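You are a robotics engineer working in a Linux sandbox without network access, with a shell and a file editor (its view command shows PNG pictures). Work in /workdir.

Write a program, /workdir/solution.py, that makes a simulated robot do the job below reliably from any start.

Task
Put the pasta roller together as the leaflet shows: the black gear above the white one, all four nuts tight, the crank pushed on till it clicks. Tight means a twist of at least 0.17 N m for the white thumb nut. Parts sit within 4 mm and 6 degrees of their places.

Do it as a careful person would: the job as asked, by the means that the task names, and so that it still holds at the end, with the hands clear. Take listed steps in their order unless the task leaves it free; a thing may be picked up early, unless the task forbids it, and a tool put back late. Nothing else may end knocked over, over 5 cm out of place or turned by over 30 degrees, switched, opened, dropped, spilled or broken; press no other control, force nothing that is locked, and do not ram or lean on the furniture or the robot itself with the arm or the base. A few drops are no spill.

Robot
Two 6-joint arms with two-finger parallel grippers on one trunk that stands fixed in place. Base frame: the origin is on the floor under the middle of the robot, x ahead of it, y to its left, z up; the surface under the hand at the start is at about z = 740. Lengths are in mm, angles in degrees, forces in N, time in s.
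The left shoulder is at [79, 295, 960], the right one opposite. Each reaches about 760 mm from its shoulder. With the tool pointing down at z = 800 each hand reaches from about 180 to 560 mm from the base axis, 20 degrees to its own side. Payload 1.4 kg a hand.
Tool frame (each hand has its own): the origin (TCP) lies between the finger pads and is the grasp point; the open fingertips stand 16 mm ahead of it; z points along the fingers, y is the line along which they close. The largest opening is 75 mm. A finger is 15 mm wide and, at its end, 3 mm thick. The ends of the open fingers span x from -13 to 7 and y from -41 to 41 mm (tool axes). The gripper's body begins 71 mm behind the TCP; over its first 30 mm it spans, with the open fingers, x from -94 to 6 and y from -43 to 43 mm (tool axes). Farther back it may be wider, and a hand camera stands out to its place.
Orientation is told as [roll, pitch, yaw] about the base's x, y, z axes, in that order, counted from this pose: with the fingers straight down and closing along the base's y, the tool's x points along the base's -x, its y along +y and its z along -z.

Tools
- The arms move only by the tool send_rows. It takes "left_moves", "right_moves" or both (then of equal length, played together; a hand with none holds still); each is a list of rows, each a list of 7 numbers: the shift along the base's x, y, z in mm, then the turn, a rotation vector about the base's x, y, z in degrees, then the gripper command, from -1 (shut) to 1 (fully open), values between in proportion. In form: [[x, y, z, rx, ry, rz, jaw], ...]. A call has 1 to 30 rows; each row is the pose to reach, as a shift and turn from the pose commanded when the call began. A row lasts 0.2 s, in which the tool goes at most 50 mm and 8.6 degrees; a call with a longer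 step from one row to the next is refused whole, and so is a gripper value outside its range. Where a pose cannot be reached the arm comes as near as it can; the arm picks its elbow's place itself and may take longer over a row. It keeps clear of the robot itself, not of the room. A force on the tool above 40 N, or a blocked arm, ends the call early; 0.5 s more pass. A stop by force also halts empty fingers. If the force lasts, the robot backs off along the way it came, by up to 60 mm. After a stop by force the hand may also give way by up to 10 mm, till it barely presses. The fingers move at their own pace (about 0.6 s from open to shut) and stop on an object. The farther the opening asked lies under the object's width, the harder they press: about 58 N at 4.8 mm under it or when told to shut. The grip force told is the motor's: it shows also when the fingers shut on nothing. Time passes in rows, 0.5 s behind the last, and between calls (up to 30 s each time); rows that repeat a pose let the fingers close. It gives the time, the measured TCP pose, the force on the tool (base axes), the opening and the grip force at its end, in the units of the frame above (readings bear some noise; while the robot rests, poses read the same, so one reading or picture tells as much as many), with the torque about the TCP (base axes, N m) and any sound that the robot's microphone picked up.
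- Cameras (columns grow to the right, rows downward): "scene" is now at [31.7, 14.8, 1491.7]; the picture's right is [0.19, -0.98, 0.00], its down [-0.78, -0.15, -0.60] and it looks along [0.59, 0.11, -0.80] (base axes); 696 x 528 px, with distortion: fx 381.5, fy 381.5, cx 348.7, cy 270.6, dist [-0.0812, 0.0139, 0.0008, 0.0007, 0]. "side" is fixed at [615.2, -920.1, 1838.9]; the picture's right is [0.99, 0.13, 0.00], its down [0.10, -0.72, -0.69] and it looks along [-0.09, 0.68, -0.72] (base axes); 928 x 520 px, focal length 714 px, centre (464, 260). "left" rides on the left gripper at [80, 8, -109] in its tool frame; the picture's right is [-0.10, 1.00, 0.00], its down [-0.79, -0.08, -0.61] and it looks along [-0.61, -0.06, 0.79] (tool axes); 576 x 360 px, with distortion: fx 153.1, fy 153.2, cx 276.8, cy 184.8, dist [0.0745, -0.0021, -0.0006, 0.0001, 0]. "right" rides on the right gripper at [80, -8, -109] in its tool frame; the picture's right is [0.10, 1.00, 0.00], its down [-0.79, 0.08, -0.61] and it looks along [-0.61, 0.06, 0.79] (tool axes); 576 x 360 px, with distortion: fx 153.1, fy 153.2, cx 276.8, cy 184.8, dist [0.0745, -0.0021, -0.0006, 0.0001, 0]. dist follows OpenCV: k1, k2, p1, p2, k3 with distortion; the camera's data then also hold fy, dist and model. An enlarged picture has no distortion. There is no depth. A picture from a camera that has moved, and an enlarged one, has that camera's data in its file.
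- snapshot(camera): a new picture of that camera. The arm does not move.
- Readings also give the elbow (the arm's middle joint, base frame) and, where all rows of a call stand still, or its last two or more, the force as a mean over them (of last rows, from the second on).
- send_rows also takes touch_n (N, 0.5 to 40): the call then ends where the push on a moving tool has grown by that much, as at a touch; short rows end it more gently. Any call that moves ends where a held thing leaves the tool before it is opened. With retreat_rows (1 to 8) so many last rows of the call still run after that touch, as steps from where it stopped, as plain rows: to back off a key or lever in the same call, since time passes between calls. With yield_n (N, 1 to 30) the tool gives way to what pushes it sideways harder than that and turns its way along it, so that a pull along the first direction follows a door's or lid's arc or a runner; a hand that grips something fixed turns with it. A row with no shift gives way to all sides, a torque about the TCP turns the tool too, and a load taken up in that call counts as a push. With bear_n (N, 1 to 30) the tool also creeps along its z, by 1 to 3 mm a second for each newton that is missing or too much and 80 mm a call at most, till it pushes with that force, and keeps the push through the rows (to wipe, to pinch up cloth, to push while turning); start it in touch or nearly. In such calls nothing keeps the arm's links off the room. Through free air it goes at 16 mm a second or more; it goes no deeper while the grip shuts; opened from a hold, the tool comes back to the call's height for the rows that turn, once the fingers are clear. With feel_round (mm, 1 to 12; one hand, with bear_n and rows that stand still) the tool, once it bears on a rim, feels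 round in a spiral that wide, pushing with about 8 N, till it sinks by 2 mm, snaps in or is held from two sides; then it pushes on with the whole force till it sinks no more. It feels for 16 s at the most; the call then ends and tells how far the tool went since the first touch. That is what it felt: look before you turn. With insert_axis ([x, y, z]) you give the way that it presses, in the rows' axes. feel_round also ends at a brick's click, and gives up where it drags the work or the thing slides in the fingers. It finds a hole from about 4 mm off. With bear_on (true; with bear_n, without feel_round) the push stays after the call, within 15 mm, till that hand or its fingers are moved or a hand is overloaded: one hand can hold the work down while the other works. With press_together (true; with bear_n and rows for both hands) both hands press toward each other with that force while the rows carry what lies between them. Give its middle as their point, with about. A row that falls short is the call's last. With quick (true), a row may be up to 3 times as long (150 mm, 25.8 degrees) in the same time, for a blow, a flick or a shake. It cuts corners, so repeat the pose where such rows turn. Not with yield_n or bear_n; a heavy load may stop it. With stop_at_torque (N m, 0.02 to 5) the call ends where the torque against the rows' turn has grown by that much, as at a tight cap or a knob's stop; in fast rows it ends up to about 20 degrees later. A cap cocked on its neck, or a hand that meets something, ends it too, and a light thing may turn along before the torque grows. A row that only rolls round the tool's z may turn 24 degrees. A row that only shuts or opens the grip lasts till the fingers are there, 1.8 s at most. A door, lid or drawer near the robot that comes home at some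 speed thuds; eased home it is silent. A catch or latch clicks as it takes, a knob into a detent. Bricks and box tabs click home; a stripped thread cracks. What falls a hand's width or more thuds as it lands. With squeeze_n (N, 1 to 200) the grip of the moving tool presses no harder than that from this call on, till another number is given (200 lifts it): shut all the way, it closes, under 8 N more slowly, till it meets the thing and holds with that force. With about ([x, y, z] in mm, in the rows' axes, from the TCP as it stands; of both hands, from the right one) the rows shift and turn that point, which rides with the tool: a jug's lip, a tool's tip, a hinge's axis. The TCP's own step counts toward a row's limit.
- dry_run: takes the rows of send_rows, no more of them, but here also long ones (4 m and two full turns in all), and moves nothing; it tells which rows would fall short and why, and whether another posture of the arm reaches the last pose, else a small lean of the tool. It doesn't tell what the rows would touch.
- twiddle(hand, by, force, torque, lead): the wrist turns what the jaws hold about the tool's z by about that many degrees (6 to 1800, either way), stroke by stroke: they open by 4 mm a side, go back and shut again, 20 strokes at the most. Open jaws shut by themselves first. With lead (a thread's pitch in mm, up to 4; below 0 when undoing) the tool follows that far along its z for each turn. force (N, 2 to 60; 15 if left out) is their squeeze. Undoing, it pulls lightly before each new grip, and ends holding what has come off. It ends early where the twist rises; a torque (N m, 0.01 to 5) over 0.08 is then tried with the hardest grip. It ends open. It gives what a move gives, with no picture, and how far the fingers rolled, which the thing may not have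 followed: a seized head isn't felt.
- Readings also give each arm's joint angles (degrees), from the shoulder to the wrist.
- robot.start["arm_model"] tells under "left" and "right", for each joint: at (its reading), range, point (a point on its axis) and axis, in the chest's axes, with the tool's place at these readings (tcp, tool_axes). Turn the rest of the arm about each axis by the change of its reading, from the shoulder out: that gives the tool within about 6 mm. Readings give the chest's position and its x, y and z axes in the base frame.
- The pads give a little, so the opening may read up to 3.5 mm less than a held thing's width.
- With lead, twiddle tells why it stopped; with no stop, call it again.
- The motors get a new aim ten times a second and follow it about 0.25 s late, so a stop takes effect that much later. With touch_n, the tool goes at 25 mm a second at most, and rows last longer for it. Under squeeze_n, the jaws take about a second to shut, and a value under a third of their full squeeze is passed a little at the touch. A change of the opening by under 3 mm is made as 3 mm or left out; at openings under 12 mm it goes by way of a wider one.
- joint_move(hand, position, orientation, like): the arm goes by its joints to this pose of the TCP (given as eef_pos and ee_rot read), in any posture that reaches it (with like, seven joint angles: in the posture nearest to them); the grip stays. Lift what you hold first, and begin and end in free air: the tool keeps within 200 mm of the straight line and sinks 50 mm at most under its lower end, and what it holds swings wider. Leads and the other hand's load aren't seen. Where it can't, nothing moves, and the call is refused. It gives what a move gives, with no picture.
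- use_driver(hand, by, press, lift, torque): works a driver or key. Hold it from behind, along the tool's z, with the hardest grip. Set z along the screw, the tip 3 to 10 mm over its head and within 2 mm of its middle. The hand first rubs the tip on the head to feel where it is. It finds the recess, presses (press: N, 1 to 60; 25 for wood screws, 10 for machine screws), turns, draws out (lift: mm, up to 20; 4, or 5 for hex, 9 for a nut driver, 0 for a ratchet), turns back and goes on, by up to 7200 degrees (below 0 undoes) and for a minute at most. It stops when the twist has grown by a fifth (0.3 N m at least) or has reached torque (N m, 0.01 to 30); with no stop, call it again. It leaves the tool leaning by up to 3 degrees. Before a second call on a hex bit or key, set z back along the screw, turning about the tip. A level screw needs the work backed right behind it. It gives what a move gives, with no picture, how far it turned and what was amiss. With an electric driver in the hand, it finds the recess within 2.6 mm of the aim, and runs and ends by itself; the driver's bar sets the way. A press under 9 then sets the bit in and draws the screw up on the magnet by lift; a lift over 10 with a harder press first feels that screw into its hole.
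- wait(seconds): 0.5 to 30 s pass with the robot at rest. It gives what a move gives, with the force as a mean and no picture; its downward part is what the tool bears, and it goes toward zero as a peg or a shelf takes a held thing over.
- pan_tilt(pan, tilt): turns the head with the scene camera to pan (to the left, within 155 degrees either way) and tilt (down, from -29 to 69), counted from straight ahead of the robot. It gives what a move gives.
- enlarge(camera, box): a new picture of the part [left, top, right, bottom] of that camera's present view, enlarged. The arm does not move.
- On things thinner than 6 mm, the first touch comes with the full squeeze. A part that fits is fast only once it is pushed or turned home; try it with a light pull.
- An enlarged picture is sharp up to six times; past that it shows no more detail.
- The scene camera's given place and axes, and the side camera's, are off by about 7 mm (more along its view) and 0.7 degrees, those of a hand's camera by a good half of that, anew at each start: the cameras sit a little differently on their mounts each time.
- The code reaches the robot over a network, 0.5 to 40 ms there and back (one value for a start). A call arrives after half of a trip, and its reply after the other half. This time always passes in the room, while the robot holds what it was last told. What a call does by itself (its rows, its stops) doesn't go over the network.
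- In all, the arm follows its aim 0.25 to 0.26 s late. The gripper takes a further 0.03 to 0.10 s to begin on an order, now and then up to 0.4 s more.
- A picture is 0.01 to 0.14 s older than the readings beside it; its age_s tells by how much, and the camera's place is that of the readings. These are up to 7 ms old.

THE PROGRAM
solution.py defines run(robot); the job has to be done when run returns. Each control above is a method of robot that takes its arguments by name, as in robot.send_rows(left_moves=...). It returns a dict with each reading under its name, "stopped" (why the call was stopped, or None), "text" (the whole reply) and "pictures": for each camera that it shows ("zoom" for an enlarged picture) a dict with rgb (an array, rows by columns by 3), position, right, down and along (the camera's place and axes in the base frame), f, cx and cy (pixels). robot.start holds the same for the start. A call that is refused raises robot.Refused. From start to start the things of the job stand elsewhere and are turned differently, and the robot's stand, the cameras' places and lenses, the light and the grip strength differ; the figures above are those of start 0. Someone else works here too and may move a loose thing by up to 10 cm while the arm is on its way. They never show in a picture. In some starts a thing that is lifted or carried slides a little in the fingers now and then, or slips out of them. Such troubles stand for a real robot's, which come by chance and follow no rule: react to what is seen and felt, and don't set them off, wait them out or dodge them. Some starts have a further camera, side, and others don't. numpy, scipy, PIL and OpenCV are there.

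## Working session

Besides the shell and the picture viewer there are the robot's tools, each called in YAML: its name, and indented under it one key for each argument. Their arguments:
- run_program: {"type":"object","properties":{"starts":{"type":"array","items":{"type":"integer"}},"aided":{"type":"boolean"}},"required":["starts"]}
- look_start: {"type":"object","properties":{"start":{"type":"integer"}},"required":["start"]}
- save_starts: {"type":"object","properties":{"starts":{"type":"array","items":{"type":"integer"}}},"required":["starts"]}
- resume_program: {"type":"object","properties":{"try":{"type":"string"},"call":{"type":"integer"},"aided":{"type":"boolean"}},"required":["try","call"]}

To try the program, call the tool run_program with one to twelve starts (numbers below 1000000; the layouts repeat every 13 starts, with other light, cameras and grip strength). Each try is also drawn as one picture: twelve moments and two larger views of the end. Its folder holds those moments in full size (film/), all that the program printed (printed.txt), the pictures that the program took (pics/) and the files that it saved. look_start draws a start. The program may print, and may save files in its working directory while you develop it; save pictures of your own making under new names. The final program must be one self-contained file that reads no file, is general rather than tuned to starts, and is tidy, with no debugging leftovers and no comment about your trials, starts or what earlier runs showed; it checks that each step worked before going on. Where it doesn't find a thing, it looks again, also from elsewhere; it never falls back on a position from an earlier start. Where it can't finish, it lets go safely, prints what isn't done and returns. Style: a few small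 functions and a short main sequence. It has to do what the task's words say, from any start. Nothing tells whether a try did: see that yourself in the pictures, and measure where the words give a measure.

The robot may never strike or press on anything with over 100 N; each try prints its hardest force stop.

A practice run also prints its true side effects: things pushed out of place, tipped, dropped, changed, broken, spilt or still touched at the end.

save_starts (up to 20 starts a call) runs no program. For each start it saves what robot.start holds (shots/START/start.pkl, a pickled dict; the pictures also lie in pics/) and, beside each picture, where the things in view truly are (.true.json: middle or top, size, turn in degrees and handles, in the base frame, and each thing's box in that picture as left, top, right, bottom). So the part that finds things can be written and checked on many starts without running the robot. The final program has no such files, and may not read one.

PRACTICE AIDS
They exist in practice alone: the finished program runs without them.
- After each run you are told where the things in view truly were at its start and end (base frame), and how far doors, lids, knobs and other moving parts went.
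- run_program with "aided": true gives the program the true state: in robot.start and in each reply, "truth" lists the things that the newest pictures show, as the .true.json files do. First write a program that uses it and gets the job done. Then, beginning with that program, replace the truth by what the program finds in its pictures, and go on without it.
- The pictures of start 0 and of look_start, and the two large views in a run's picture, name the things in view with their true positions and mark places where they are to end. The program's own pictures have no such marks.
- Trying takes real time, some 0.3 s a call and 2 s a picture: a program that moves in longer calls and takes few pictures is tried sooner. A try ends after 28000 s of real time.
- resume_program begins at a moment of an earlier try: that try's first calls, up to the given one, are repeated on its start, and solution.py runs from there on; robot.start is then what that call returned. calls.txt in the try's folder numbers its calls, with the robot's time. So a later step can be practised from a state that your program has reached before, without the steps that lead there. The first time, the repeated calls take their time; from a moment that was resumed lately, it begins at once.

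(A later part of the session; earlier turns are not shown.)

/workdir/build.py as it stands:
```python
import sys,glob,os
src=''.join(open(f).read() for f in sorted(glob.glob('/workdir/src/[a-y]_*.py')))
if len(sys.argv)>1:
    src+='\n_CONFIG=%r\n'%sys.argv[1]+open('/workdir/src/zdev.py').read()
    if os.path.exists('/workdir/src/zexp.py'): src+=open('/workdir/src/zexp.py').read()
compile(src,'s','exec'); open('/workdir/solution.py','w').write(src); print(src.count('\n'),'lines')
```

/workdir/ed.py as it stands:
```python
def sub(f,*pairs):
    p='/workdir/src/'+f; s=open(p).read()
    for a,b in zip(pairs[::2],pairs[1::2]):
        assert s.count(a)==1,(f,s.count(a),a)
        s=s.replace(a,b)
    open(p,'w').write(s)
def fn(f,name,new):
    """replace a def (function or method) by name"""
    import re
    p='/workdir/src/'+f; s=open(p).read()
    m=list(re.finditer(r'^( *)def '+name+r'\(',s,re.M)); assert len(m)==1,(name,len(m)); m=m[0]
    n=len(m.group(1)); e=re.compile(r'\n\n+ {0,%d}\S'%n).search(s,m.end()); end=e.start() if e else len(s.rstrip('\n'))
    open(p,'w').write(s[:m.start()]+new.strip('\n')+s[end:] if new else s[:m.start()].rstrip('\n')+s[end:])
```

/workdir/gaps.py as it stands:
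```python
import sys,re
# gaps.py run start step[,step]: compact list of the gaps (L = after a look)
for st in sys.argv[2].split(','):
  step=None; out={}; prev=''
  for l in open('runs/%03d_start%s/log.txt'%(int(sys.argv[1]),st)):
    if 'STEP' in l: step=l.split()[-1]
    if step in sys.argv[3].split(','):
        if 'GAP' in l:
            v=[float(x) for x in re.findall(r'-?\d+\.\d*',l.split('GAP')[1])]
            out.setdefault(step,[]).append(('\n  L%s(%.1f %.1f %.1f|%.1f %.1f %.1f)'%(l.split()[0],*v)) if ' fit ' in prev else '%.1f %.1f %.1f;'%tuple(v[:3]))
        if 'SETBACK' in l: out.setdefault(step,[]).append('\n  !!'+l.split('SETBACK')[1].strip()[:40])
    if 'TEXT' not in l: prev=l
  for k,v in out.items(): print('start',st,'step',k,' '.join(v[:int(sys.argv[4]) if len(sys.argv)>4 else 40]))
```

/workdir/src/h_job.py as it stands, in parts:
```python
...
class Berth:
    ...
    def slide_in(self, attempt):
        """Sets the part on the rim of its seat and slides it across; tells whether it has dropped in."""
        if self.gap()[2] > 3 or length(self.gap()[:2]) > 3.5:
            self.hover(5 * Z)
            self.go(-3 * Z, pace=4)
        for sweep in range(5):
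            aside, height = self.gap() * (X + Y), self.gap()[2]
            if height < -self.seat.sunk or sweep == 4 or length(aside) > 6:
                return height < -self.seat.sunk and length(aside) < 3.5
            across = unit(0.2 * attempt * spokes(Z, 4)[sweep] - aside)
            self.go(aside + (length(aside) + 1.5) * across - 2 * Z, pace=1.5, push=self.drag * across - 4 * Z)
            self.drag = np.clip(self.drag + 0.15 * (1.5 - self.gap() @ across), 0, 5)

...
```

```bash
cd /workdir && python - <<'E'
from ed import *
sub('h_job.py',"* across - 2 * Z, pace=1.5","* across + (min(height, 0) - 2) * Z, pace=1.5")
E
python mock.py 3 | tail -3; python build.py '{"fits":1,"skip":1,"steps":{"2":[0,1,2,3,4,11,12,"park"],"3":[0,1,2,3,4,12,15,"park"],"7":[0,1,2,5,6,7,8,9,10,17,"park"],"11":[0,1,2,5,6,7,8,9,10,17,"park"]}}'
```

```text
0 29 33s cpu 0; 1 80 101s cpu 1; 2 112 147s cpu 7; 3 128 175s cpu 1; 4 154 214s cpu 2; 5 182 263s cpu 3; 6 197 287s cpu 0; 7 212 312s cpu 1; 8 228 339s cpu 1; 9 242 362s cpu 0; 10 257 387s cpu 1; 11 271 408s cpu 1; 12 292 442s cpu 1; 13 372 576s cpu 2; 14 452 710s cpu 2; 15 519 822s cpu 1; 16 586 933s cpu 1; 17 602 957s cpu 1; calls 602 pics 65 time 957
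1571 lines
```

run_program:
  starts: [2,3,7,11]

```text
start 2: the program ran to its end; ended at 356 s after 205 calls; force stops 0; side effects: none; picture: runs/017_start2/film.png
truly, at the start (base frame, mm): red roller frame middle [535.0, 105.0, 808.0], turned -68.0 degrees; white-geared roller middle [425.0, 419.0, 770.0], turned -2.0 degrees; feed table middle [573.0, 468.0, 785.0], turned -92.0 degrees; bridge plate middle [568.0, 333.0, 753.0], turned -2.0 degrees; black-geared roller middle [495.0, 407.0, 770.0], turned -2.0 degrees; feed table middle [661.0, 465.0, 785.0], turned -92.0 degrees; bridge plate middle [648.0, 330.0, 753.0], turned -2.0 degrees; brass bearing block middle [435.0, -91.0, 765.0], turned -90.0 degrees; brass bearing block middle [435.0, -157.0, 765.0], turned -90.0 degrees; brass bearing block middle [435.0, -223.0, 765.0], turned -90.0 degrees; brass bearing block middle [435.0, -289.0, 765.0], turned -90.0 degrees; flour tray middle [595.0, -130.0, 758.0], turned -90.0 degrees; white thumb nut middle [502.0, -91.0, 756.0], turned 90.0 degrees; white thumb nut middle [502.0, -157.0, 756.0], turned 90.0 degrees; white thumb nut middle [502.0, -223.0, 756.0], turned 90.0 degrees; white thumb nut middle [502.0, -289.0, 756.0], turned 90.0 degrees
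truly, at the end (base frame, mm): red roller frame middle [343.0, 80.0, 808.0], turned -93.0 degrees; white-geared roller middle [425.0, 419.0, 770.0], turned -2.0 degrees; feed table middle [403.0, 76.0, 789.0], turned -93.0 degrees; bridge plate middle [347.0, 160.0, 859.0], turned 87.0 degrees; black-geared roller middle [497.0, 407.0, 770.0], turned 178.0 degrees; feed table middle [283.0, 83.0, 789.0], turned 87.0 degrees; bridge plate middle [339.0, 0.0, 859.0], turned 86.0 degrees; brass bearing block middle [435.0, -91.0, 765.0], turned -90.0 degrees; brass bearing block middle [435.0, -157.0, 765.0], turned -90.0 degrees; brass bearing block middle [435.0, -223.0, 765.0], turned -90.0 degrees; brass bearing block middle [435.0, -289.0, 765.0], turned -90.0 degrees; flour tray middle [343.0, 80.0, 762.0], turned 87.0 degrees; white thumb nut middle [502.0, -91.0, 756.0], turned 90.0 degrees; white thumb nut middle [502.0, -157.0, 756.0], turned 90.0 degrees; white thumb nut middle [502.0, -223.0, 756.0], turned 90.0 degrees; white thumb nut middle [502.0, -289.0, 756.0], turned 90.0 degrees

start 3: the program ran to its end; ended at 589 s after 370 calls; force stops 0; side effects: none; picture: runs/017_start3/film.png
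truly, at the start (base frame, mm): red roller frame middle [562.0, 82.0, 808.0], turned -90.0 degrees; white-geared roller middle [432.0, 403.0, 770.0], turned -6.0 degrees; feed table middle [582.0, 442.0, 785.0], turned -96.0 degrees; bridge plate middle [569.0, 308.0, 753.0], turned -6.0 degrees; black-geared roller middle [500.0, 386.0, 770.0], turned -6.0 degrees; feed table middle [670.0, 433.0, 785.0], turned -96.0 degrees; bridge plate middle [648.0, 300.0, 753.0], turned -6.0 degrees; brass bearing block middle [444.0, -71.0, 765.0], turned -90.0 degrees; brass bearing block middle [443.0, -137.0, 765.0], turned -90.0 degrees; brass bearing block middle [443.0, -203.0, 765.0], turned -90.0 degrees; brass bearing block middle [442.0, -269.0, 765.0], turned -90.0 degrees; flour tray middle [603.0, -111.0, 758.0], turned -90.0 degrees; white thumb nut middle [511.0, -72.0, 756.0], turned 90.0 degrees; white thumb nut middle [510.0, -138.0, 756.0], turned 90.0 degrees; white thumb nut middle [510.0, -204.0, 756.0], turned 90.0 degrees; white thumb nut middle [509.0, -270.0, 756.0], turned 90.0 degrees
truly, at the end (base frame, mm): red roller frame middle [346.0, 83.0, 808.0], turned -94.0 degrees; white-geared roller middle [432.0, 403.0, 770.0], turned -6.0 degrees; feed table middle [406.0, 78.0, 789.0], turned 85.0 degrees; bridge plate middle [341.0, 3.0, 859.0], turned 87.0 degrees; black-geared roller middle [500.0, 386.0, 770.0], turned -6.0 degrees; feed table middle [286.0, 88.0, 789.0], turned 85.0 degrees; bridge plate middle [648.0, 300.0, 753.0], turned -6.0 degrees; brass bearing block middle [444.0, -73.0, 765.0], turned -91.0 degrees; brass bearing block middle [443.0, -139.0, 765.0], turned -91.0 degrees; brass bearing block middle [442.0,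 -205.0, 765.0], turned -91.0 degrees; brass bearing block middle [441.0, -271.0, 765.0], turned -91.0 degrees; flour tray middle [346.0, 84.0, 762.0], turned 86.0 degrees; white thumb nut middle [511.0, -74.0, 756.0], turned 89.0 degrees; white thumb nut middle [510.0, -140.0, 756.0], turned 89.0 degrees; white thumb nut middle [509.0, -206.0, 756.0], turned 89.0 degrees; white thumb nut middle [365.0, 1.0, 872.0], turned 23.0 degrees

start 7: the program ran to its end; ended at 439 s after 249 calls; force stops 0; side effects: none; picture: runs/017_start7/film.png
truly, at the start (base frame, mm): red roller frame middle [556.0, 130.0, 808.0], turned -86.0 degrees; white-geared roller middle [429.0, 400.0, 770.0], turned 6.0 degrees; feed table middle [568.0, 471.0, 785.0], turned -84.0 degrees; bridge plate middle [583.0, 336.0, 753.0], turned 6.0 degrees; black-geared roller middle [499.0, 399.0, 770.0], turned 6.0 degrees; feed table middle [655.0, 480.0, 785.0], turned -84.0 degrees; bridge plate middle [662.0, 345.0, 753.0], turned 6.0 degrees; brass bearing block middle [426.0, -97.0, 765.0], turned -88.0 degrees; brass bearing block middle [428.0, -163.0, 765.0], turned -88.0 degrees; brass bearing block middle [431.0, -229.0, 765.0], turned -88.0 degrees; brass bearing block middle [433.0, -295.0, 765.0], turned -88.0 degrees; flour tray middle [587.0, -130.0, 758.0], turned -88.0 degrees; white thumb nut middle [493.0, -94.0, 756.0], turned 92.0 degrees; white thumb nut middle [495.0, -160.0, 756.0], turned 92.0 degrees; white thumb nut middle [498.0, -226.0, 756.0], turned 92.0 degrees; white thumb nut middle [500.0, -292.0, 756.0], turned 92.0 degrees
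truly, at the end (base frame, mm): red roller frame middle [334.0, 83.0, 808.0], turned -92.0 degrees; white-geared roller middle [334.0, 90.0, 812.0], turned 178.0 degrees; feed table middle [567.0, 470.0, 785.0], turned -84.0 degrees; bridge plate middle [582.0, 336.0, 753.0], turned 6.0 degrees; black-geared roller middle [334.0, 82.0, 846.0], turned 178.0 degrees; feed table middle [655.0, 480.0, 785.0], turned -84.0 degrees; bridge plate middle [662.0, 345.0, 753.0], turned 6.0 degrees; brass bearing block middle [336.0, 164.0, 802.0], turned 88.0 degrees; brass bearing block middle [331.0, 3.0, 802.0], turned -92.0 degrees; brass bearing block middle [336.0, 163.0, 836.0], turned 88.0 degrees; brass bearing block middle [331.0, 3.0, 836.0], turned -92.0 degrees; flour tray middle [333.0, 84.0, 762.0], turned 88.0 degrees; white thumb nut middle [493.0, -94.0, 756.0], turned 92.0 degrees; white thumb nut middle [495.0, -160.0, 756.0], turned 92.0 degrees; white thumb nut middle [498.0, -226.0, 756.0], turned 92.0 degrees; white thumb nut middle [500.0, -292.0, 756.0], turned 92.0 degrees

start 11: the program ran to its end; ended at 432 s after 246 calls; force stops 0; side effects: none; picture: runs/017_start11/film.png
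truly, at the start (base frame, mm): red roller frame middle [519.0, 156.0, 808.0], turned -90.0 degrees; white-geared roller middle [429.0, 435.0, 770.0], turned -1.0 degrees; feed table middle [575.0, 488.0, 785.0], turned -91.0 degrees; bridge plate middle [574.0, 353.0, 753.0], turned -1.0 degrees; black-geared roller middle [499.0, 425.0, 770.0], turned -1.0 degrees; feed table middle [663.0, 487.0, 785.0], turned -91.0 degrees; bridge plate middle [654.0, 352.0, 753.0], turned -1.0 degrees; brass bearing block middle [438.0, -87.0, 765.0], turned -89.0 degrees; brass bearing block middle [439.0, -153.0, 765.0], turned -89.0 degrees; brass bearing block middle [441.0, -219.0, 765.0], turned -89.0 degrees; brass bearing block middle [442.0, -285.0, 765.0], turned -89.0 degrees; flour tray middle [598.0, -122.0, 758.0], turned -89.0 degrees; white thumb nut middle [504.0, -85.0, 756.0], turned 91.0 degrees; white thumb nut middle [506.0, -151.0, 756.0], turned 91.0 degrees; white thumb nut middle [508.0, -217.0, 756.0], turned 91.0 degrees; white thumb nut middle [509.0, -283.0, 756.0], turned 91.0 degrees
truly, at the end (base frame, mm): red roller frame middle [328.0, 77.0, 808.0], turned -91.0 degrees; white-geared roller middle [328.0, 84.0, 812.0], turned -1.0 degrees; feed table middle [575.0, 488.0, 785.0], turned -91.0 degrees; bridge plate middle [574.0, 353.0, 753.0], turned -1.0 degrees; black-geared roller middle [329.0, 76.0, 846.0], turned 179.0 degrees; feed table middle [663.0, 487.0, 785.0], turned -91.0 degrees; bridge plate middle [654.0, 352.0, 753.0], turned -1.0 degrees; brass bearing block middle [329.0, 157.0, 802.0], turned 89.0 degrees; brass bearing block middle [327.0, -3.0, 802.0], turned -91.0 degrees; brass bearing block middle [329.0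, 157.0, 836.0], turned 89.0 degrees; brass bearing block middle [327.0, -4.0, 836.0], turned -91.0 degrees; flour tray middle [327.0, 78.0, 762.0], turned -91.0 degrees; white thumb nut middle [505.0, -85.0, 756.0], turned 91.0 degrees; white thumb nut middle [506.0, -151.0, 756.0], turned 91.0 degrees; white thumb nut middle [508.0, -217.0, 756.0], turned 91.0 degrees; white thumb nut middle [509.0, -283.0, 756.0], turned 91.0 degrees
```

```bash
cd /workdir && ./sm 17; for s in 2 3 7 11; do grep STEP runs/017_start$s/log.txt | tr '\n' ' '; echo; done; ls runs/017_start7/pics | tail -3;  ls runs/017_start11/pics | tail -3
```

```text
== 2
== 3
[1@43] 65 97s SETBACK stopped in row 26 (left hand): the arm was blocked
[15@185] 215 380s SETBACK stopped in row 3 (right hand): the torque grew by the amount asked
[15@185] 219 383s TWIST 0.11
[15@185] 230 404s SETBACK stopped in row 3 (right hand): the torque grew by the amount asked
[15@185] 234 407s TWIST 0.03
[15@185] 253 448s SETBACK stopped in row 3 (right hand): the torque grew by the amount asked
[15@185] 257 451s TWIST 0.05
[15@185] 264 468s SETBACK stopped in row 11 (right hand): the torque grew by the amount asked
[15@185] 268 471s TWIST 0.26
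[15@185] 275 486s SETBACK stopped in row 4 (right hand): the torque grew by the amount asked
[15@185] 279 489s TWIST 0.15
[15@185] 282 492s SETBACK stopped in row 3 (right hand): the torque grew by the amount asked
[15@185] 286 496s TWIST 0.17
[15@185] 289 499s SETBACK stopped in row 3 (right hand): the torque grew by the amount asked
[15@185] 293 502s TWIST 0.15
[15@185] 296 506s SETBACK stopped in row 3 (right hand): the torque grew by the amount asked
[15@185] 300 509s TWIST 0.19
[15@185] 303 512s SETBACK stopped in row 3 (right hand): the torque grew by the amount asked
[15@185] 307 516s TWIST 0.14
[15@185] 307 516s SETBACK the nut does not get tight
[15@185] 326 538s SETBACK stopped in row 3 (right hand): the torque grew by the amount asked
[15@185] 330 542s TWIST 0.23
[15@185] 333 547s SETBACK stopped in row 7 (right hand): the torque grew by the amount asked
[15@185] 337 550s TWIST 0.18
[15@185] 340 554s SETBACK stopped in row 3 (right hand): the torque grew by the amount asked
[15@185] 344 558s TWIST 0.2
[15@185] 347 561s SETBACK stopped in row 2 (right hand): the torque grew by the amount asked
[15@185] 351 564s TWIST 0.29
[15@185] 354 567s SETBACK stopped in row 2 (right hand): the torque grew by the amount asked
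[15@185] 358 571s TWIST 0.3
[15@185] 361 574s SETBACK stopped in row 3 (right hand): the torque grew by the amount asked
[15@185] 365 578s TWIST 0.61
== 7
[17@226] 242 427s heard: snap
== 11
[17@202] 239 420s heard: snap
10 11s STEP 0 43 53s STEP 1 83 124s STEP 2 119 194s STEP 3 134 221s STEP 4 164 279s STEP 11 179 306s STEP 12 201 348s STEP park 
10 10s STEP 0 43 52s STEP 1 84 125s STEP 2 121 198s STEP 3 139 236s STEP 4 169 295s STEP 12 185 324s STEP 15 366 579s STEP park 
10 10s STEP 0 33 49s STEP 1 71 111s STEP 2 104 169s STEP 5 131 225s STEP 6 147 255s STEP 7 164 287s STEP 8 197 342s STEP 9 211 369s STEP 10 226 398s STEP 17 245 431s STEP park 
10 10s STEP 0 33 49s STEP 1 71 109s STEP 2 107 180s STEP 5 123 211s STEP 6 137 238s STEP 7 153 268s STEP 8 170 302s STEP 9 185 331s STEP 10 202 364s STEP 17 242 424s STEP park 
271_zoom.png
286_zoom.json
286_zoom.png
268_zoom.png
284_zoom.json
284_zoom.png
```

View /workdir/runs/017_start7/film.png

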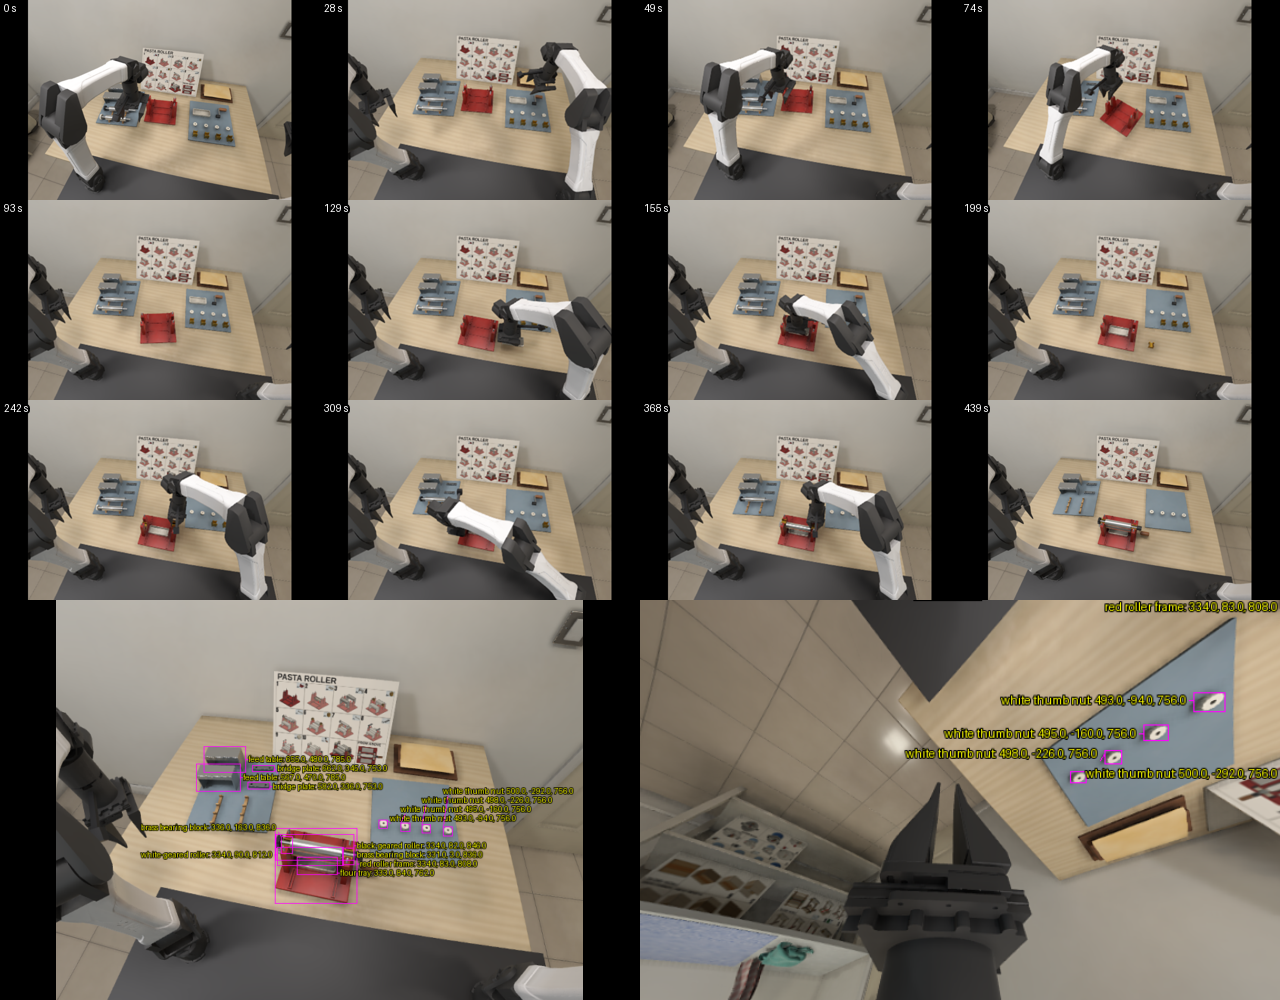

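```bash
cd /workdir && python - <<'E'
import cv2,numpy as np
a=cv2.imread('runs/017_start7/pics/286_zoom.png'); b=cv2.imread('runs/017_start11/pics/284_zoom.png')
cv2.imwrite('pics/m.png',np.hstack([a,b]))
E
./lg 17 3 196 368 'grip right 35' | cut -c1-130 | grep -v TEXT | head -150
```

```text
196 348s go r 9 [366 4 904] err [3.6 -3.9 -2.5] w 22.6 F [-1 1 2] M -0.03
196 348s GAP [3.35 3.8 2.52] [-0.15 0.7 -0.23]
197 351s go r 9 [364 7 904] err [3 -3.9 -1.8] w 22.6 F [1 -0 2] M 0.04
197 351s GAP [1.56 1.01 3.2] [-0.06 0.32 -0.16]
198 353s go r 9 [363 8 904] err [1.5 -3.9 -3.5] w 22.6 F [1 1 1] M 0.02
198 353s GAP [0.7 -1.1 1.54] [-0.09 0.21 -0.06]
199 355s go r 5 [364 8 896] err [2.6 -3.8 -0.6] w 22.6 F [-3 -3 -1] M 0.01
199 355s GAP [0.22 0.6 -3.55] [-0.04 0.12 -0.15]
200 356s go r 3 [364 8 893] err [1.6 -3.8 -1.9] w 22.6 F [-2 -2 5] M 0.01
200 356s GAP [0.28 -0.49 -7.93] [-0.34 -0.06 -0.04]
203 359s go r 4 [371 -1 911] err [4.1 -3.4 -2.3] w 29.8 F [-1 -0 -3] M -0.04
204 363s go r 15 [364 6 918] err [2 -2.9 -2.7] w 34.7 F [-1 -2 0] M 0.0
206 364s fit right frame f389 score 0.82/0.77 [-0.32 -0.24 0.23 0.08 0.11 -0.01] [0.2 0.13 0 -0 -0 -0.01]
207 366s go r 7 [364 5 886] err [2.4 -3.1 -1.4] w 34.7 F [-1 0 0] M 0.01
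208 368s go r 8 [362 8 887] err [2.7 -4 -1.7] w 34.7 F [1 1 1] M 0.01
209 369s go r 2 [364 5 885] err [2 -2.2 -1] w 34.7 F [-1 -0 0] M 0.02
210 370s grip r 0 22.6 43.4
211 373s go r 12 [365 4 886] err [0.6 -0.6 -1.8] w 22.6 F [3 3 3] M 0.07
212 374s grip r 35 34.7 0.4
213 377s go r 12 [364 5 885] err [2 -2.2 -3.4] w 34.7 F [0 1 -1] M -0.03
214 379s grip r 0 22.6 42.7
215 380s SETBACK stopped in row 3 right hand: the torque grew by the amount asked; the commanded pose is now the measured one
216 380s grip r 0 22.6 42.8
219 383s grip r 35 34.4 0.0
219 383s TWIST 0.11
220 384s go r 4 [364 5 885] err [-0.2 -0.9 -1.5] w 34.4 F [4 6 1] M -0.04
221 386s grip r 0 22.9 42.5
222 389s go r 12 [365 4 885] err [1 -1 -3.1] w 22.9 F [1 2 1] M 0.1
223 390s grip r 35 35.0 0.1
224 393s go r 12 [364 5 885] err [-1.6 -0.4 -2.4] w 35.0 F [-0 1 -1] M -0.06
225 394s grip r 0 22.9 42.0
226 397s go r 12 [365 4 885] err [1.9 -2.4 -3.2] w 22.9 F [4 4 3] M 0.13
227 398s grip r 35 35.0 0.2
228 401s go r 12 [364 5 885] err [-1.6 0 -2.8] w 35.0 F [4 4 1] M -0.06
229 402s grip r 0 22.9 42.1
230 404s SETBACK stopped in row 3 right hand: the torque grew by the amount asked; the commanded pose is now the measured one
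231 404s grip r 0 22.9 41.6
234 407s grip r 35 35.0 0.0
234 407s TWIST 0.03
235 408s go r 4 [364 5 885] err [0.6 -1.1 -1.5] w 35.0 F [3 5 0] M -0.03
236 410s grip r 0 22.9 42.5
237 413s go r 12 [365 4 885] err [0.9 -0.9 -3] w 22.6 F [2 2 2] M 0.03
238 414s grip r 35 34.7 0.0
239 417s go r 12 [364 5 885] err [-0.2 -1.1 -2.4] w 34.7 F [4 5 0] M -0.07
240 418s grip r 0 22.6 42.0
241 422s go r 12 [365 4 885] err [1.4 -1.8 -3] w 22.6 F [6 6 2] M 0.07
242 423s grip r 35 34.7 0.1
243 426s go r 12 [364 5 885] err [-0.5 -0.6 -2.4] w 34.7 F [2 2 0] M -0.03
244 427s grip r 0 22.6 42.1
245 432s go r 12 [365 4 885] err [1.4 -1.8 -3.4] w 22.6 F [4 3 2] M 0.13
246 432s grip r 35 35.6 0.4
247 435s go r 12 [364 5 885] err [-0.1 0.4 -2] w 35.6 F [2 3 -1] M -0.05
248 436s grip r 0 22.6 42.5
249 441s go r 12 [365 4 885] err [1.2 -1.9 -3.4] w 22.3 F [1 1 1] M 0.11
250 442s grip r 35 35.3 0.1
251 445s go r 12 [364 5 885] err [-0 -1.5 -3.3] w 35.3 F [0 1 -0] M -0.1
252 446s grip r 0 22.6 42.4
253 448s SETBACK stopped in row 3 right hand: the torque grew by the amount asked; the commanded pose is now the measured one
254 448s grip r 0 22.3 42.9
257 451s grip r 35 35.3 0.0
257 451s TWIST 0.05
258 452s go r 3 [364 5 885] err [-0.2 -1.6 -2.7] w 35.3 F [2 4 -1] M -0.04
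259 453s grip r 0 22.9 42.1
260 458s go r 12 [365 4 885] err [1.2 -1.5 -3.2] w 22.9 F [5 5 3] M 0.1
261 459s grip r 35 35.0 0.0
262 462s go r 12 [364 5 885] err [-1.8 1 -3.1] w 35.0 F [2 3 0] M -0.04
263 463s grip r 0 22.9 42.5
264 468s SETBACK stopped in row 11 right hand: the torque grew by the amount asked; the commanded pose is now the measured one
265 468s grip r 0 22.9 42.5
268 471s grip r 35 35.0 0.1
268 471s TWIST 0.26
269 474s go r 12 [364 5 885] err [-0.8 0.6 -1.9] w 35.0 F [1 1 -0] M -0.01
270 475s grip r 0 22.3 43.6
271 479s go r 12 [365 4 885] err [1.5 -1.9 -3.1] w 22.3 F [3 2 2] M 0.06
272 480s grip r 35 35.3 0.0
273 483s go r 12 [364 5 885] err [-0.8 1.4 -0.6] w 35.3 F [4 4 1] M -0.06
274 484s grip r 0 22.3 41.6
275 486s SETBACK stopped in row 4 right hand: the torque grew by the amount asked; the commanded pose is now the measured one
276 486s grip r 0 22.3 41.5
279 489s grip r 35 35.3 0.1
279 489s TWIST 0.15
280 490s go r 5 [364 5 885] err [-0.4 -1.8 -2.5] w 35.3 F [2 4 0] M -0.03
281 492s grip r 0 22.9 41.3
282 492s SETBACK stopped in row 3 right hand: the torque grew by the amount asked; the commanded pose is now the measured one
283 493s grip r 0 22.3 38.8
286 496s grip r 35 35.3 0.0
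286 496s TWIST 0.17
287 497s go r 3 [364 5 885] err [-2.4 -1.7 -3.3] w 35.3 F [2 4 1] M -0.02
288 498s grip r 0 22.9 42.9
289 499s SETBACK stopped in row 3 right hand: the torque grew by the amount asked; the commanded pose is now the measured one
290 500s grip r 0 22.6 42.1
293 502s grip r 35 35.6 0.1
293 502s TWIST 0.15
294 504s go r 3 [364 5 885] err [0.1 -0.3 0.3] w 35.6 F [2 3 1] M -0.02
295 505s grip r 0 22.6 42.2
296 506s SETBACK stopped in row 3 right hand: the torque grew by the amount asked; the commanded pose is now the measured one
297 507s grip r 0 22.3 40.8
300 509s grip r 35 35.3 0.1
300 509s TWIST 0.19
301 510s go r 3 [364 5 885] err [-0.3 -0.1 -2.8] w 35.3 F [-0 1 -1] M -0.05
302 512s grip r 0 22.6 41.9
303 512s SETBACK stopped in row 3 right hand: the torque grew by the amount asked; the commanded pose is now the measured one
304 513s grip r 0 22.3 40.7
307 516s grip r 35 35.3 0.1
307 516s TWIST 0.14
307 516s SETBACK the nut does not get tight
310 519s go l 4 [215 462 1009] err [-1 -0.7 -0.9] w 23.9 F [-2 1 -1] M -0.01
313 527s go r 27 [224 -448 1012] err [-0.4 -0.5 -0.6] w 35.3 F [2 -2 1] M 0.06
320 532s go r 22 [365 3 917] err [0.3 -2.1 -1.6] w 35.3 F [-2 -3 -1] M -0.02
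322 533s fit right frame f390 score 0.82/0.71 [-0.09 0.79 -0.11 -0.08 0.52 0.11] [-0.29 0.15 -0 -0 0 0.2]
323 536s go r 7 [365 4 885] err [0.2 0.5 0.7] w 35.3 F [-1 0 1] M -0.01
324 536s go r 1 [365 4 885] err [0 -0.6 0.1] w 35.3 F [1 1 1] M -0.01
325 537s grip r 0 22.6 43.4
326 538s SETBACK stopped in row 3 right hand: the torque grew by the amount asked; the commanded pose is now the measured one
327 539s grip r 0 22.3 42.2
330 542s grip r 35 35.3 0.1
330 542s TWIST 0.23
331 543s go r 4 [365 4 885] err [-2.6 -0.1 -3] w 35.3 F [2 4 0] M -0.08
332 544s grip r 0 22.9 41.9
333 547s SETBACK stopped in row 7 right hand: the torque grew by the amount asked; the commanded pose is now the measured one
334 548s grip r 0 22.6 40.0
337 550s grip r 35 34.7 0.0
337 550s TWIST 0.18
338 552s go r 7 [365 4 885] err [-0.2 -1.8 -3] w 34.4 F [3 3 0] M -0.03
339 553s grip r 0 22.6 42.5
340 554s SETBACK stopped in row 3 right hand: the torque grew by the amount asked; the commanded pose is now the measured one
341 555s grip r 0 22.6 42.7
344 558s grip r 35 34.7 0.1
344 558s TWIST 0.2
345 559s go r 3 [365 4 885] err [-0.4 -1.6 -1.8] w 34.7 F [-1 -2 1] M 0.01
346 560s grip r 0 22.3 42.4
347 561s SETBACK stopped in row 2 right hand: the torque grew by the amount asked; the commanded pose is now the measured one
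348 562s grip r 0 22.6 42.8
351 564s grip r 35 35.6 0.2
351 564s TWIST 0.29
352 565s go r 3 [365 4 885] err [-1.6 -1.3 -2.5] w 35.6 F [2 4 -0] M -0.01
353 566s grip r 0 22.3 42.3
354 567s SETBACK stopped in row 2 right hand: the torque grew by the amount asked; the commanded pose is now the measured one
355 568s grip r 0 22.6 42.8
358 571s grip r 35 35.6 0.0
358 571s TWIST 0.3
359 572s go r 3 [365 4 885] err [-1.4 -1.4 -4.6] w 35.6 F [1 2 -0] M 0.01
360 573s grip r 0 22.9 42.0
361 574s SETBACK stopped in row 3 right hand: the torque grew by the amount asked; the commanded pose is now the measured one
362 575s grip r 0 22.6 43.3
365 578s grip r 35 34.7 0.1
365 578s TWIST 0.61
366 579s go r 4 [363 5 905] err [-0 -2.4 -1.8] w 34.7 F [-2 -2 -2] M 0.04
366 579s CK 16
366 579s STEP park
```

View /workdir/pics/m.png

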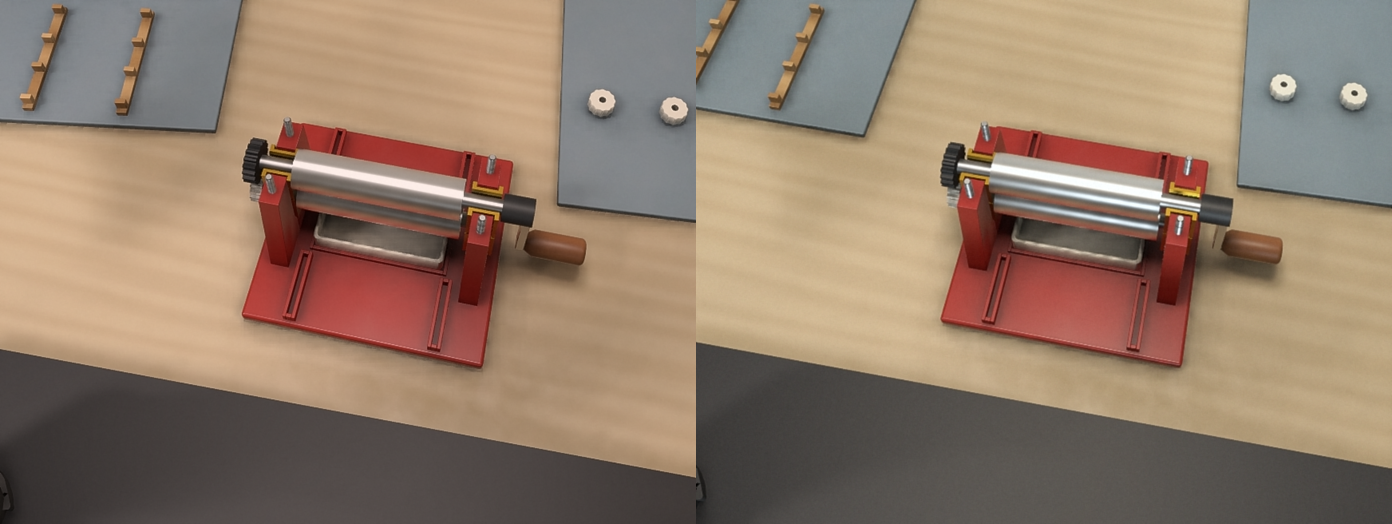

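```bash
cd /workdir && sed -n '275,279p' runs/017_start3/calls.txt | cut -c1-300; ./lg 17 3 262 280 | cut -c1-200 | grep TEXT; ./sm 15 7 11 | head -40; ./lg 15 7 300 700 | grep -E "go . 1[0-9] .* w 2[23]|SETBACK|STEP" | sed -e 's/.*err//' | cut -c1-70 | tr '\n' ';' | cut -c1-3800
```

```text
275 485.5 s send_rows
276 486.2 s send_rows
277 487.2 s send_rows
278 487.9 s send_rows
279 488.8 s send_rows
264 468s TEXT send_rows stopped in row 11 right hand: the torque grew by the amount asked; the commanded pose is now the measured one
275 486s TEXT send_rows stopped in row 4 right hand: the torque grew by the amount asked; the commanded pose is now the measured one
== 7
[1@33] 40 60s SETBACK stopped in row 25 (left hand): the arm was blocked
[1@33] 52 78s SETBACK stopped in row 21 (left hand): the arm was blocked
[1@33] 78 118s SETBACK stopped in row 9 (left hand): the arm was blocked
[1@33] 159 226s SETBACK the frame does not come nearer
[1@33] 191 264s SETBACK stopped in row 8 (left hand): the arm was blocked
[1@33] 216 298s SETBACK stopped in row 7 (right hand): the arm was blocked
[2@235] 309 465s SETBACK the tray does not go in
[14@672] 767 1198s SETBACK stopped in row 14 (left hand): the held thing left the tool
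[14@672] 785 1220s SETBACK stopped in row 8 (left hand): the held thing left the tool
[14@672] 803 1240s SETBACK stopped in row 8 (left hand): the held thing left the tool
[15@810] 901 1400s SETBACK stopped in row 13 (right hand): the held thing left the tool
[15@810] 920 1426s SETBACK stopped in row 9 (right hand): the held thing left the tool
[15@810] 938 1450s SETBACK stopped in row 8 (right hand): the held thing left the tool
[16@945] 1030 1597s SETBACK stopped in row 14 (right hand): the held thing left the tool
[16@945] 1048 1621s SETBACK stopped in row 7 (right hand): the held thing left the tool
[16@945] 1066 1644s SETBACK stopped in row 7 (right hand): the held thing left the tool
== 11
[1@33] 52 77s SETBACK stopped in row 17 (left hand): the arm was blocked
[1@33] 157 215s SETBACK the frame does not come nearer
[2@183] 247 372s SETBACK the tray does not go in
[15@731] 813 1267s SETBACK stopped in row 13 (right hand): the held thing left the tool
[15@731] 831 1290s SETBACK stopped in row 7 (right hand): the held thing left the tool
[15@731] 849 1314s SETBACK stopped in row 8 (right hand): the held thing left the tool
[16@856] 936 1453s SETBACK stopped in row 14 (right hand): the held thing left the tool
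[16@856] 954 1476s SETBACK stopped in row 8 (right hand): the held thing left the tool
[16@856] 972 1500s SETBACK stopped in row 14 (right hand): the held thing left the tool
[17@979] 1031 1584s SETBACK the crank does not go in
[17@979] 1126 1707s SETBACK the crank does not go in
[17@979] 1198 1812s SETBACK the crank does not go in
309 465s SETBACK the tray does not go in;358 527s STEP 3;378 560s STEP 4;409 614s STEP 5; [-0.3 0.4 -0.3] w 22.9 F [0 0 7] M -0.02;425 639s STEP 6; [0.2 -0.4 -2.8] w 22.9 F [0 0 0] M 0.02;442 664s STEP 7;460 693s STEP 8;480 728s STEP 9; [-0.9 1.7 -0.2] w 22.9 F [1 -0 0] M 0.04;497 754s STEP 10;529 798s STEP 11;546 826s STEP 12;570 872s STEP 13; [1.7 -2.2 -0.4] w 23.9 F [2 1 1] M 0.04; [-0.7 0.8 0.7] w 22.9 F [-0 0 1] M 0.0; [0.4 -0.6 -1.3] w 22.9 F [5 -2 2] M 0.03; [1 -0.1 -1.4] w 22.9 F [6 -2 2] M 0.07; [1.1 -0.5 -0.6] w 22.9 F [4 -1 4] M 0.06; [1.2 0.4 -0.8] w 22.9 F [4 -0 1] M 0.04; [1.1 -0.4 -0.2] w 22.7 F [4 0 2] M 0.02; [1.3 0.2 -0.5] w 22.7 F [4 -1 1] M 0.1; [1.3 -0.5 -0.7] w 22.7 F [7 -3 1] M 0.03; [0.6 -1.2 -1.4] w 22.7 F [1 0 1] M 0.09; [0.8 -1.3 -1.2] w 22.7 F [3 1 1] M 0.09; [1.1 -1.3 -0.9] w 22.7 F [6 -2 2] M 0.03; [-0.2 -3.2 -0.8] w 22.9 F [7 -4 3] M 0.68;672 1037s STEP 14;
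```

```bash
cd /workdir && for s in 2 3 7 11; do grep " found" runs/017_start$s/log.txt | python -c "
import sys,re
for l in sys.stdin:
    print(l.split('found')[1].split('[')[0].strip(), [int(float(m.split()[-1])) for m in re.findall(r'\[([^]]*)\]',l)],end='; ')
print()"; done; cat t_survey.py | head -30; cat ck.py; python gaps.py 17 2,3,7,11 2 30; python gaps.py 17 7,11 5,8,17 40
```

```text
frame [76]; mat [80, 79]; feed table [83, 76]; black roller [81]; white roller []; tray [91]; crank [74]; bridge [88, 87]; block [81, 80, 79, 77]; nut [89, 87, 78, 77]; white roller [73]; 
frame [79]; mat [84, 70]; feed table [80, 76]; black roller [79]; white roller []; tray [95]; crank [71]; bridge [88, 87]; block [79, 77, 76, 75]; nut [88, 87, 84, 79]; white roller [79]; 
frame [70]; mat [82, 75]; feed table [79, 72]; black roller [74]; white roller [65]; tray [93]; crank [70]; bridge [81, 81]; block [77, 77, 74, 70]; nut [89, 82, 82, 77]; 
frame [68]; mat [76, 76]; feed table [77, 66]; black roller [73]; white roller [74]; tray [88]; crank [72]; bridge [80, 80]; block [76, 73, 73, 72]; nut [89, 87, 81, 78]; 
from dev import *
class Fake:
    def __init__(s,n): s.P=[e['pic'] for e in load(8,n) if e['kind']=='pic']
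    def pan_tilt(s,**k): pass
    def snapshot(s,camera): return {'pictures':{'scene':s.P[0]}}
    def enlarge(s,camera,box):
        u=(box[0]+box[2])/2
        return {'pictures':{'zoom':s.P[1 if box[2]-box[0]>300 else 2 if u<290 else 3 if u<400 else 4]}}
ims=[]
old=Bench.candidate; S={}
def cand(self,view,name,at):
    r=old(self,view,name,at); S.setdefault(name,[]).append(r); return r
Bench.candidate=cand
for n in map(int,sys.argv[1:]):
    S.clear(); t=time.time(); b=Bench(Fake(n)); c0=b.whole.camera.local; b.survey(); T=start_truth(n)
    print(n,'%.0fs'%(time.time()-t),b.missing(),difference(c0,b.whole.camera.local))
    for k,c in S.items():
        F=b.all(k); bad=[s for s,x in c if all(length(x.middle-f.middle)>25 or ('roller' in k and x.pose[1,0]>0) for f in F)]
        print('  ',k,np.array([s for s,x in c if x in F]),'false %.2f'%max(bad,default=0),*[min((f.middle-t.middle for t in T if t.name==k),key=length).round(1) for f in F if k not in('mat','crank')])
from dev import *
import dev
_SH = [k.shape for k in KINDS.values()] + FINGERS + [PALM, MOTOR, CAMERA_MOUNT] + [b.shape for b in FURNITURE]
def unp(path, robot=None):
    class U(pickle.Unpickler):
        def persistent_load(s, i): return robot if i == 'robot' else _SH[i] if isinstance(i, int) else getattr(dev,i)
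    return U(open(path, 'rb')).load()
def pic(path):
    d=json.load(open(path+'.json')); d['rgb']=cv2.imread(path+'.png')[...,::-1]; return d
def fitof(path):
    views,seen,others,loose,st=unp(path); C=np.linalg.inv(st)
    return Fit(views,seen,{b:C[6*i:6*i+6,6*i:6*i+6] for i,b in enumerate(loose)},others[len(seen):])
def crop(view,body,outs=(),scale=3,b=12):
    p=view.project(body.vertices); lo=np.maximum(p.min(0)-b,0).astype(int); hi=(p.max(0)+b).astype(int)
    return draw(view,outs,scale)[lo[1]*scale:hi[1]*scale,lo[0]*scale:hi[0]*scale]
def side(ims,path='pics/m.png'):
    h=max(i.shape[0] for i in ims); cv2.imwrite(path,np.hstack([np.pad(i,((0,h-i.shape[0]),(0,4),(0,0))) for i in ims])[...,::-1])
start 2 step 2 
  L110(-1.0 1.3 13.0|-0.0 0.4 -0.0) 4.1 3.1 6.2; 5.7 3.4 -0.5; 5.1 4.3 0.9; -1.1 -3.7 -0.8; -1.7 -3.7 -5.2; 1.7 1.6 -4.5;
start 3 step 2 
  L112(-2.7 -1.6 12.8|0.2 0.7 0.4) 4.4 4.0 4.8; 5.3 2.8 -0.2; 4.5 3.7 0.9; -2.7 -2.7 -1.0; -2.1 -3.1 -5.0; 1.6 1.4 -4.5;
start 7 step 2 
  L95(0.7 -2.2 10.6|-0.6 -1.2 -0.0) 6.5 4.1 6.1; 8.6 2.5 0.5; 7.9 2.9 -0.3; -3.8 -2.4 -3.0; -4.0 -3.2 -4.0; 1.2 1.6 -4.4;
start 11 step 2 
  L98(-0.1 -1.8 10.9|-0.6 -0.4 0.6) 6.6 4.0 4.9; 7.5 4.0 -0.3; 7.3 3.6 -1.1; -3.4 -2.7 -3.5; -3.9 -3.3 -4.8; 1.4 1.4 -4.6;
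start 7 step 5 
  L125(-0.9 1.1 13.2|-0.3 0.6 -0.1) -0.9 -1.0 4.2; 0.2 0.7 -3.2; 0.3 0.0 -68.9;
start 7 step 8 
  L174(4.8 1.9 7.0|-0.5 -1.8 0.2) 2.0 -1.2 4.3; 1.7 -0.4 -0.2; 0.7 -0.3 -9.5; 0.8 0.3 -28.4; 
  L180(0.4 0.8 -26.8|1.2 -1.5 0.3) 1.9 -1.1 -27.2; 0.2 -0.1 -26.8; 
  L184(-0.0 0.6 -26.5|0.6 -0.6 0.1) -1.5 1.1 7.6; 
  L187(-2.2 -0.2 5.4|-0.5 0.0 0.0) -0.2 0.4 2.9; -0.4 0.2 -2.9; 0.4 0.9 -29.1; 
  L192(0.0 0.8 -27.1|1.5 -1.1 0.0) 1.0 -2.4 -36.3; -0.8 -0.6 -35.3;
start 7 step 17 
  L235(1.3 -0.5 15.6|-0.0 0.0 -0.2) 0.3 -0.5 6.2; 1.3 -0.4 -0.8; -0.7 1.9 -14.6; 0.4 0.7 -16.8; 0.6 1.4 -19.3; 0.4 1.4 -20.9; 0.3 1.9 -22.8;
start 11 step 5 
  L116(0.2 0.1 9.5|-0.3 -0.5 0.2) 0.2 0.3 6.7; 0.0 0.4 -0.8; 0.5 -2.2 -7.7; 0.9 -0.1 -67.1;
start 11 step 8 
  L163(1.8 2.1 13.4|0.1 -0.7 -0.1) 1.7 -0.8 2.3; 0.7 -1.0 -1.2; -0.2 0.6 -7.3; -0.0 -0.2 -36.3;
start 11 step 17 
  L211(3.7 0.2 15.0|0.0 -0.1 0.1) 0.4 -0.4 5.7; 0.8 -1.0 2.7; 0.2 1.3 -3.2; -0.6 -1.3 -3.5; 0.3 0.7 -3.1; -0.6 -1.3 -3.6; 
  L219(-0.4 -0.8 -1.6|-0.5 -0.4 -0.5) 0.5 0.5 -1.8; -0.3 -0.7 -1.5; -0.1 2.1 -1.5; -0.9 -1.6 -1.7; 
  L225(-0.8 -1.7 -1.6|-0.2 -0.4 -0.3) 1.4 -0.5 -1.7; -0.6 1.1 -2.1; -0.3 -0.9 -1.6; 0.2 2.0 -1.1; 
  L231(0.4 0.8 -1.8|-0.3 -0.4 0.1) 0.5 -2.2 -2.2; 1.4 1.1 -3.1; 0.1 -0.6 -14.9; 1.5 -0.5 -16.0; 1.7 0.2 -18.4; 0.7 0.0 -19.9; 0.2 0.2 -21.4; -1.0 0.7 -23.1;
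```

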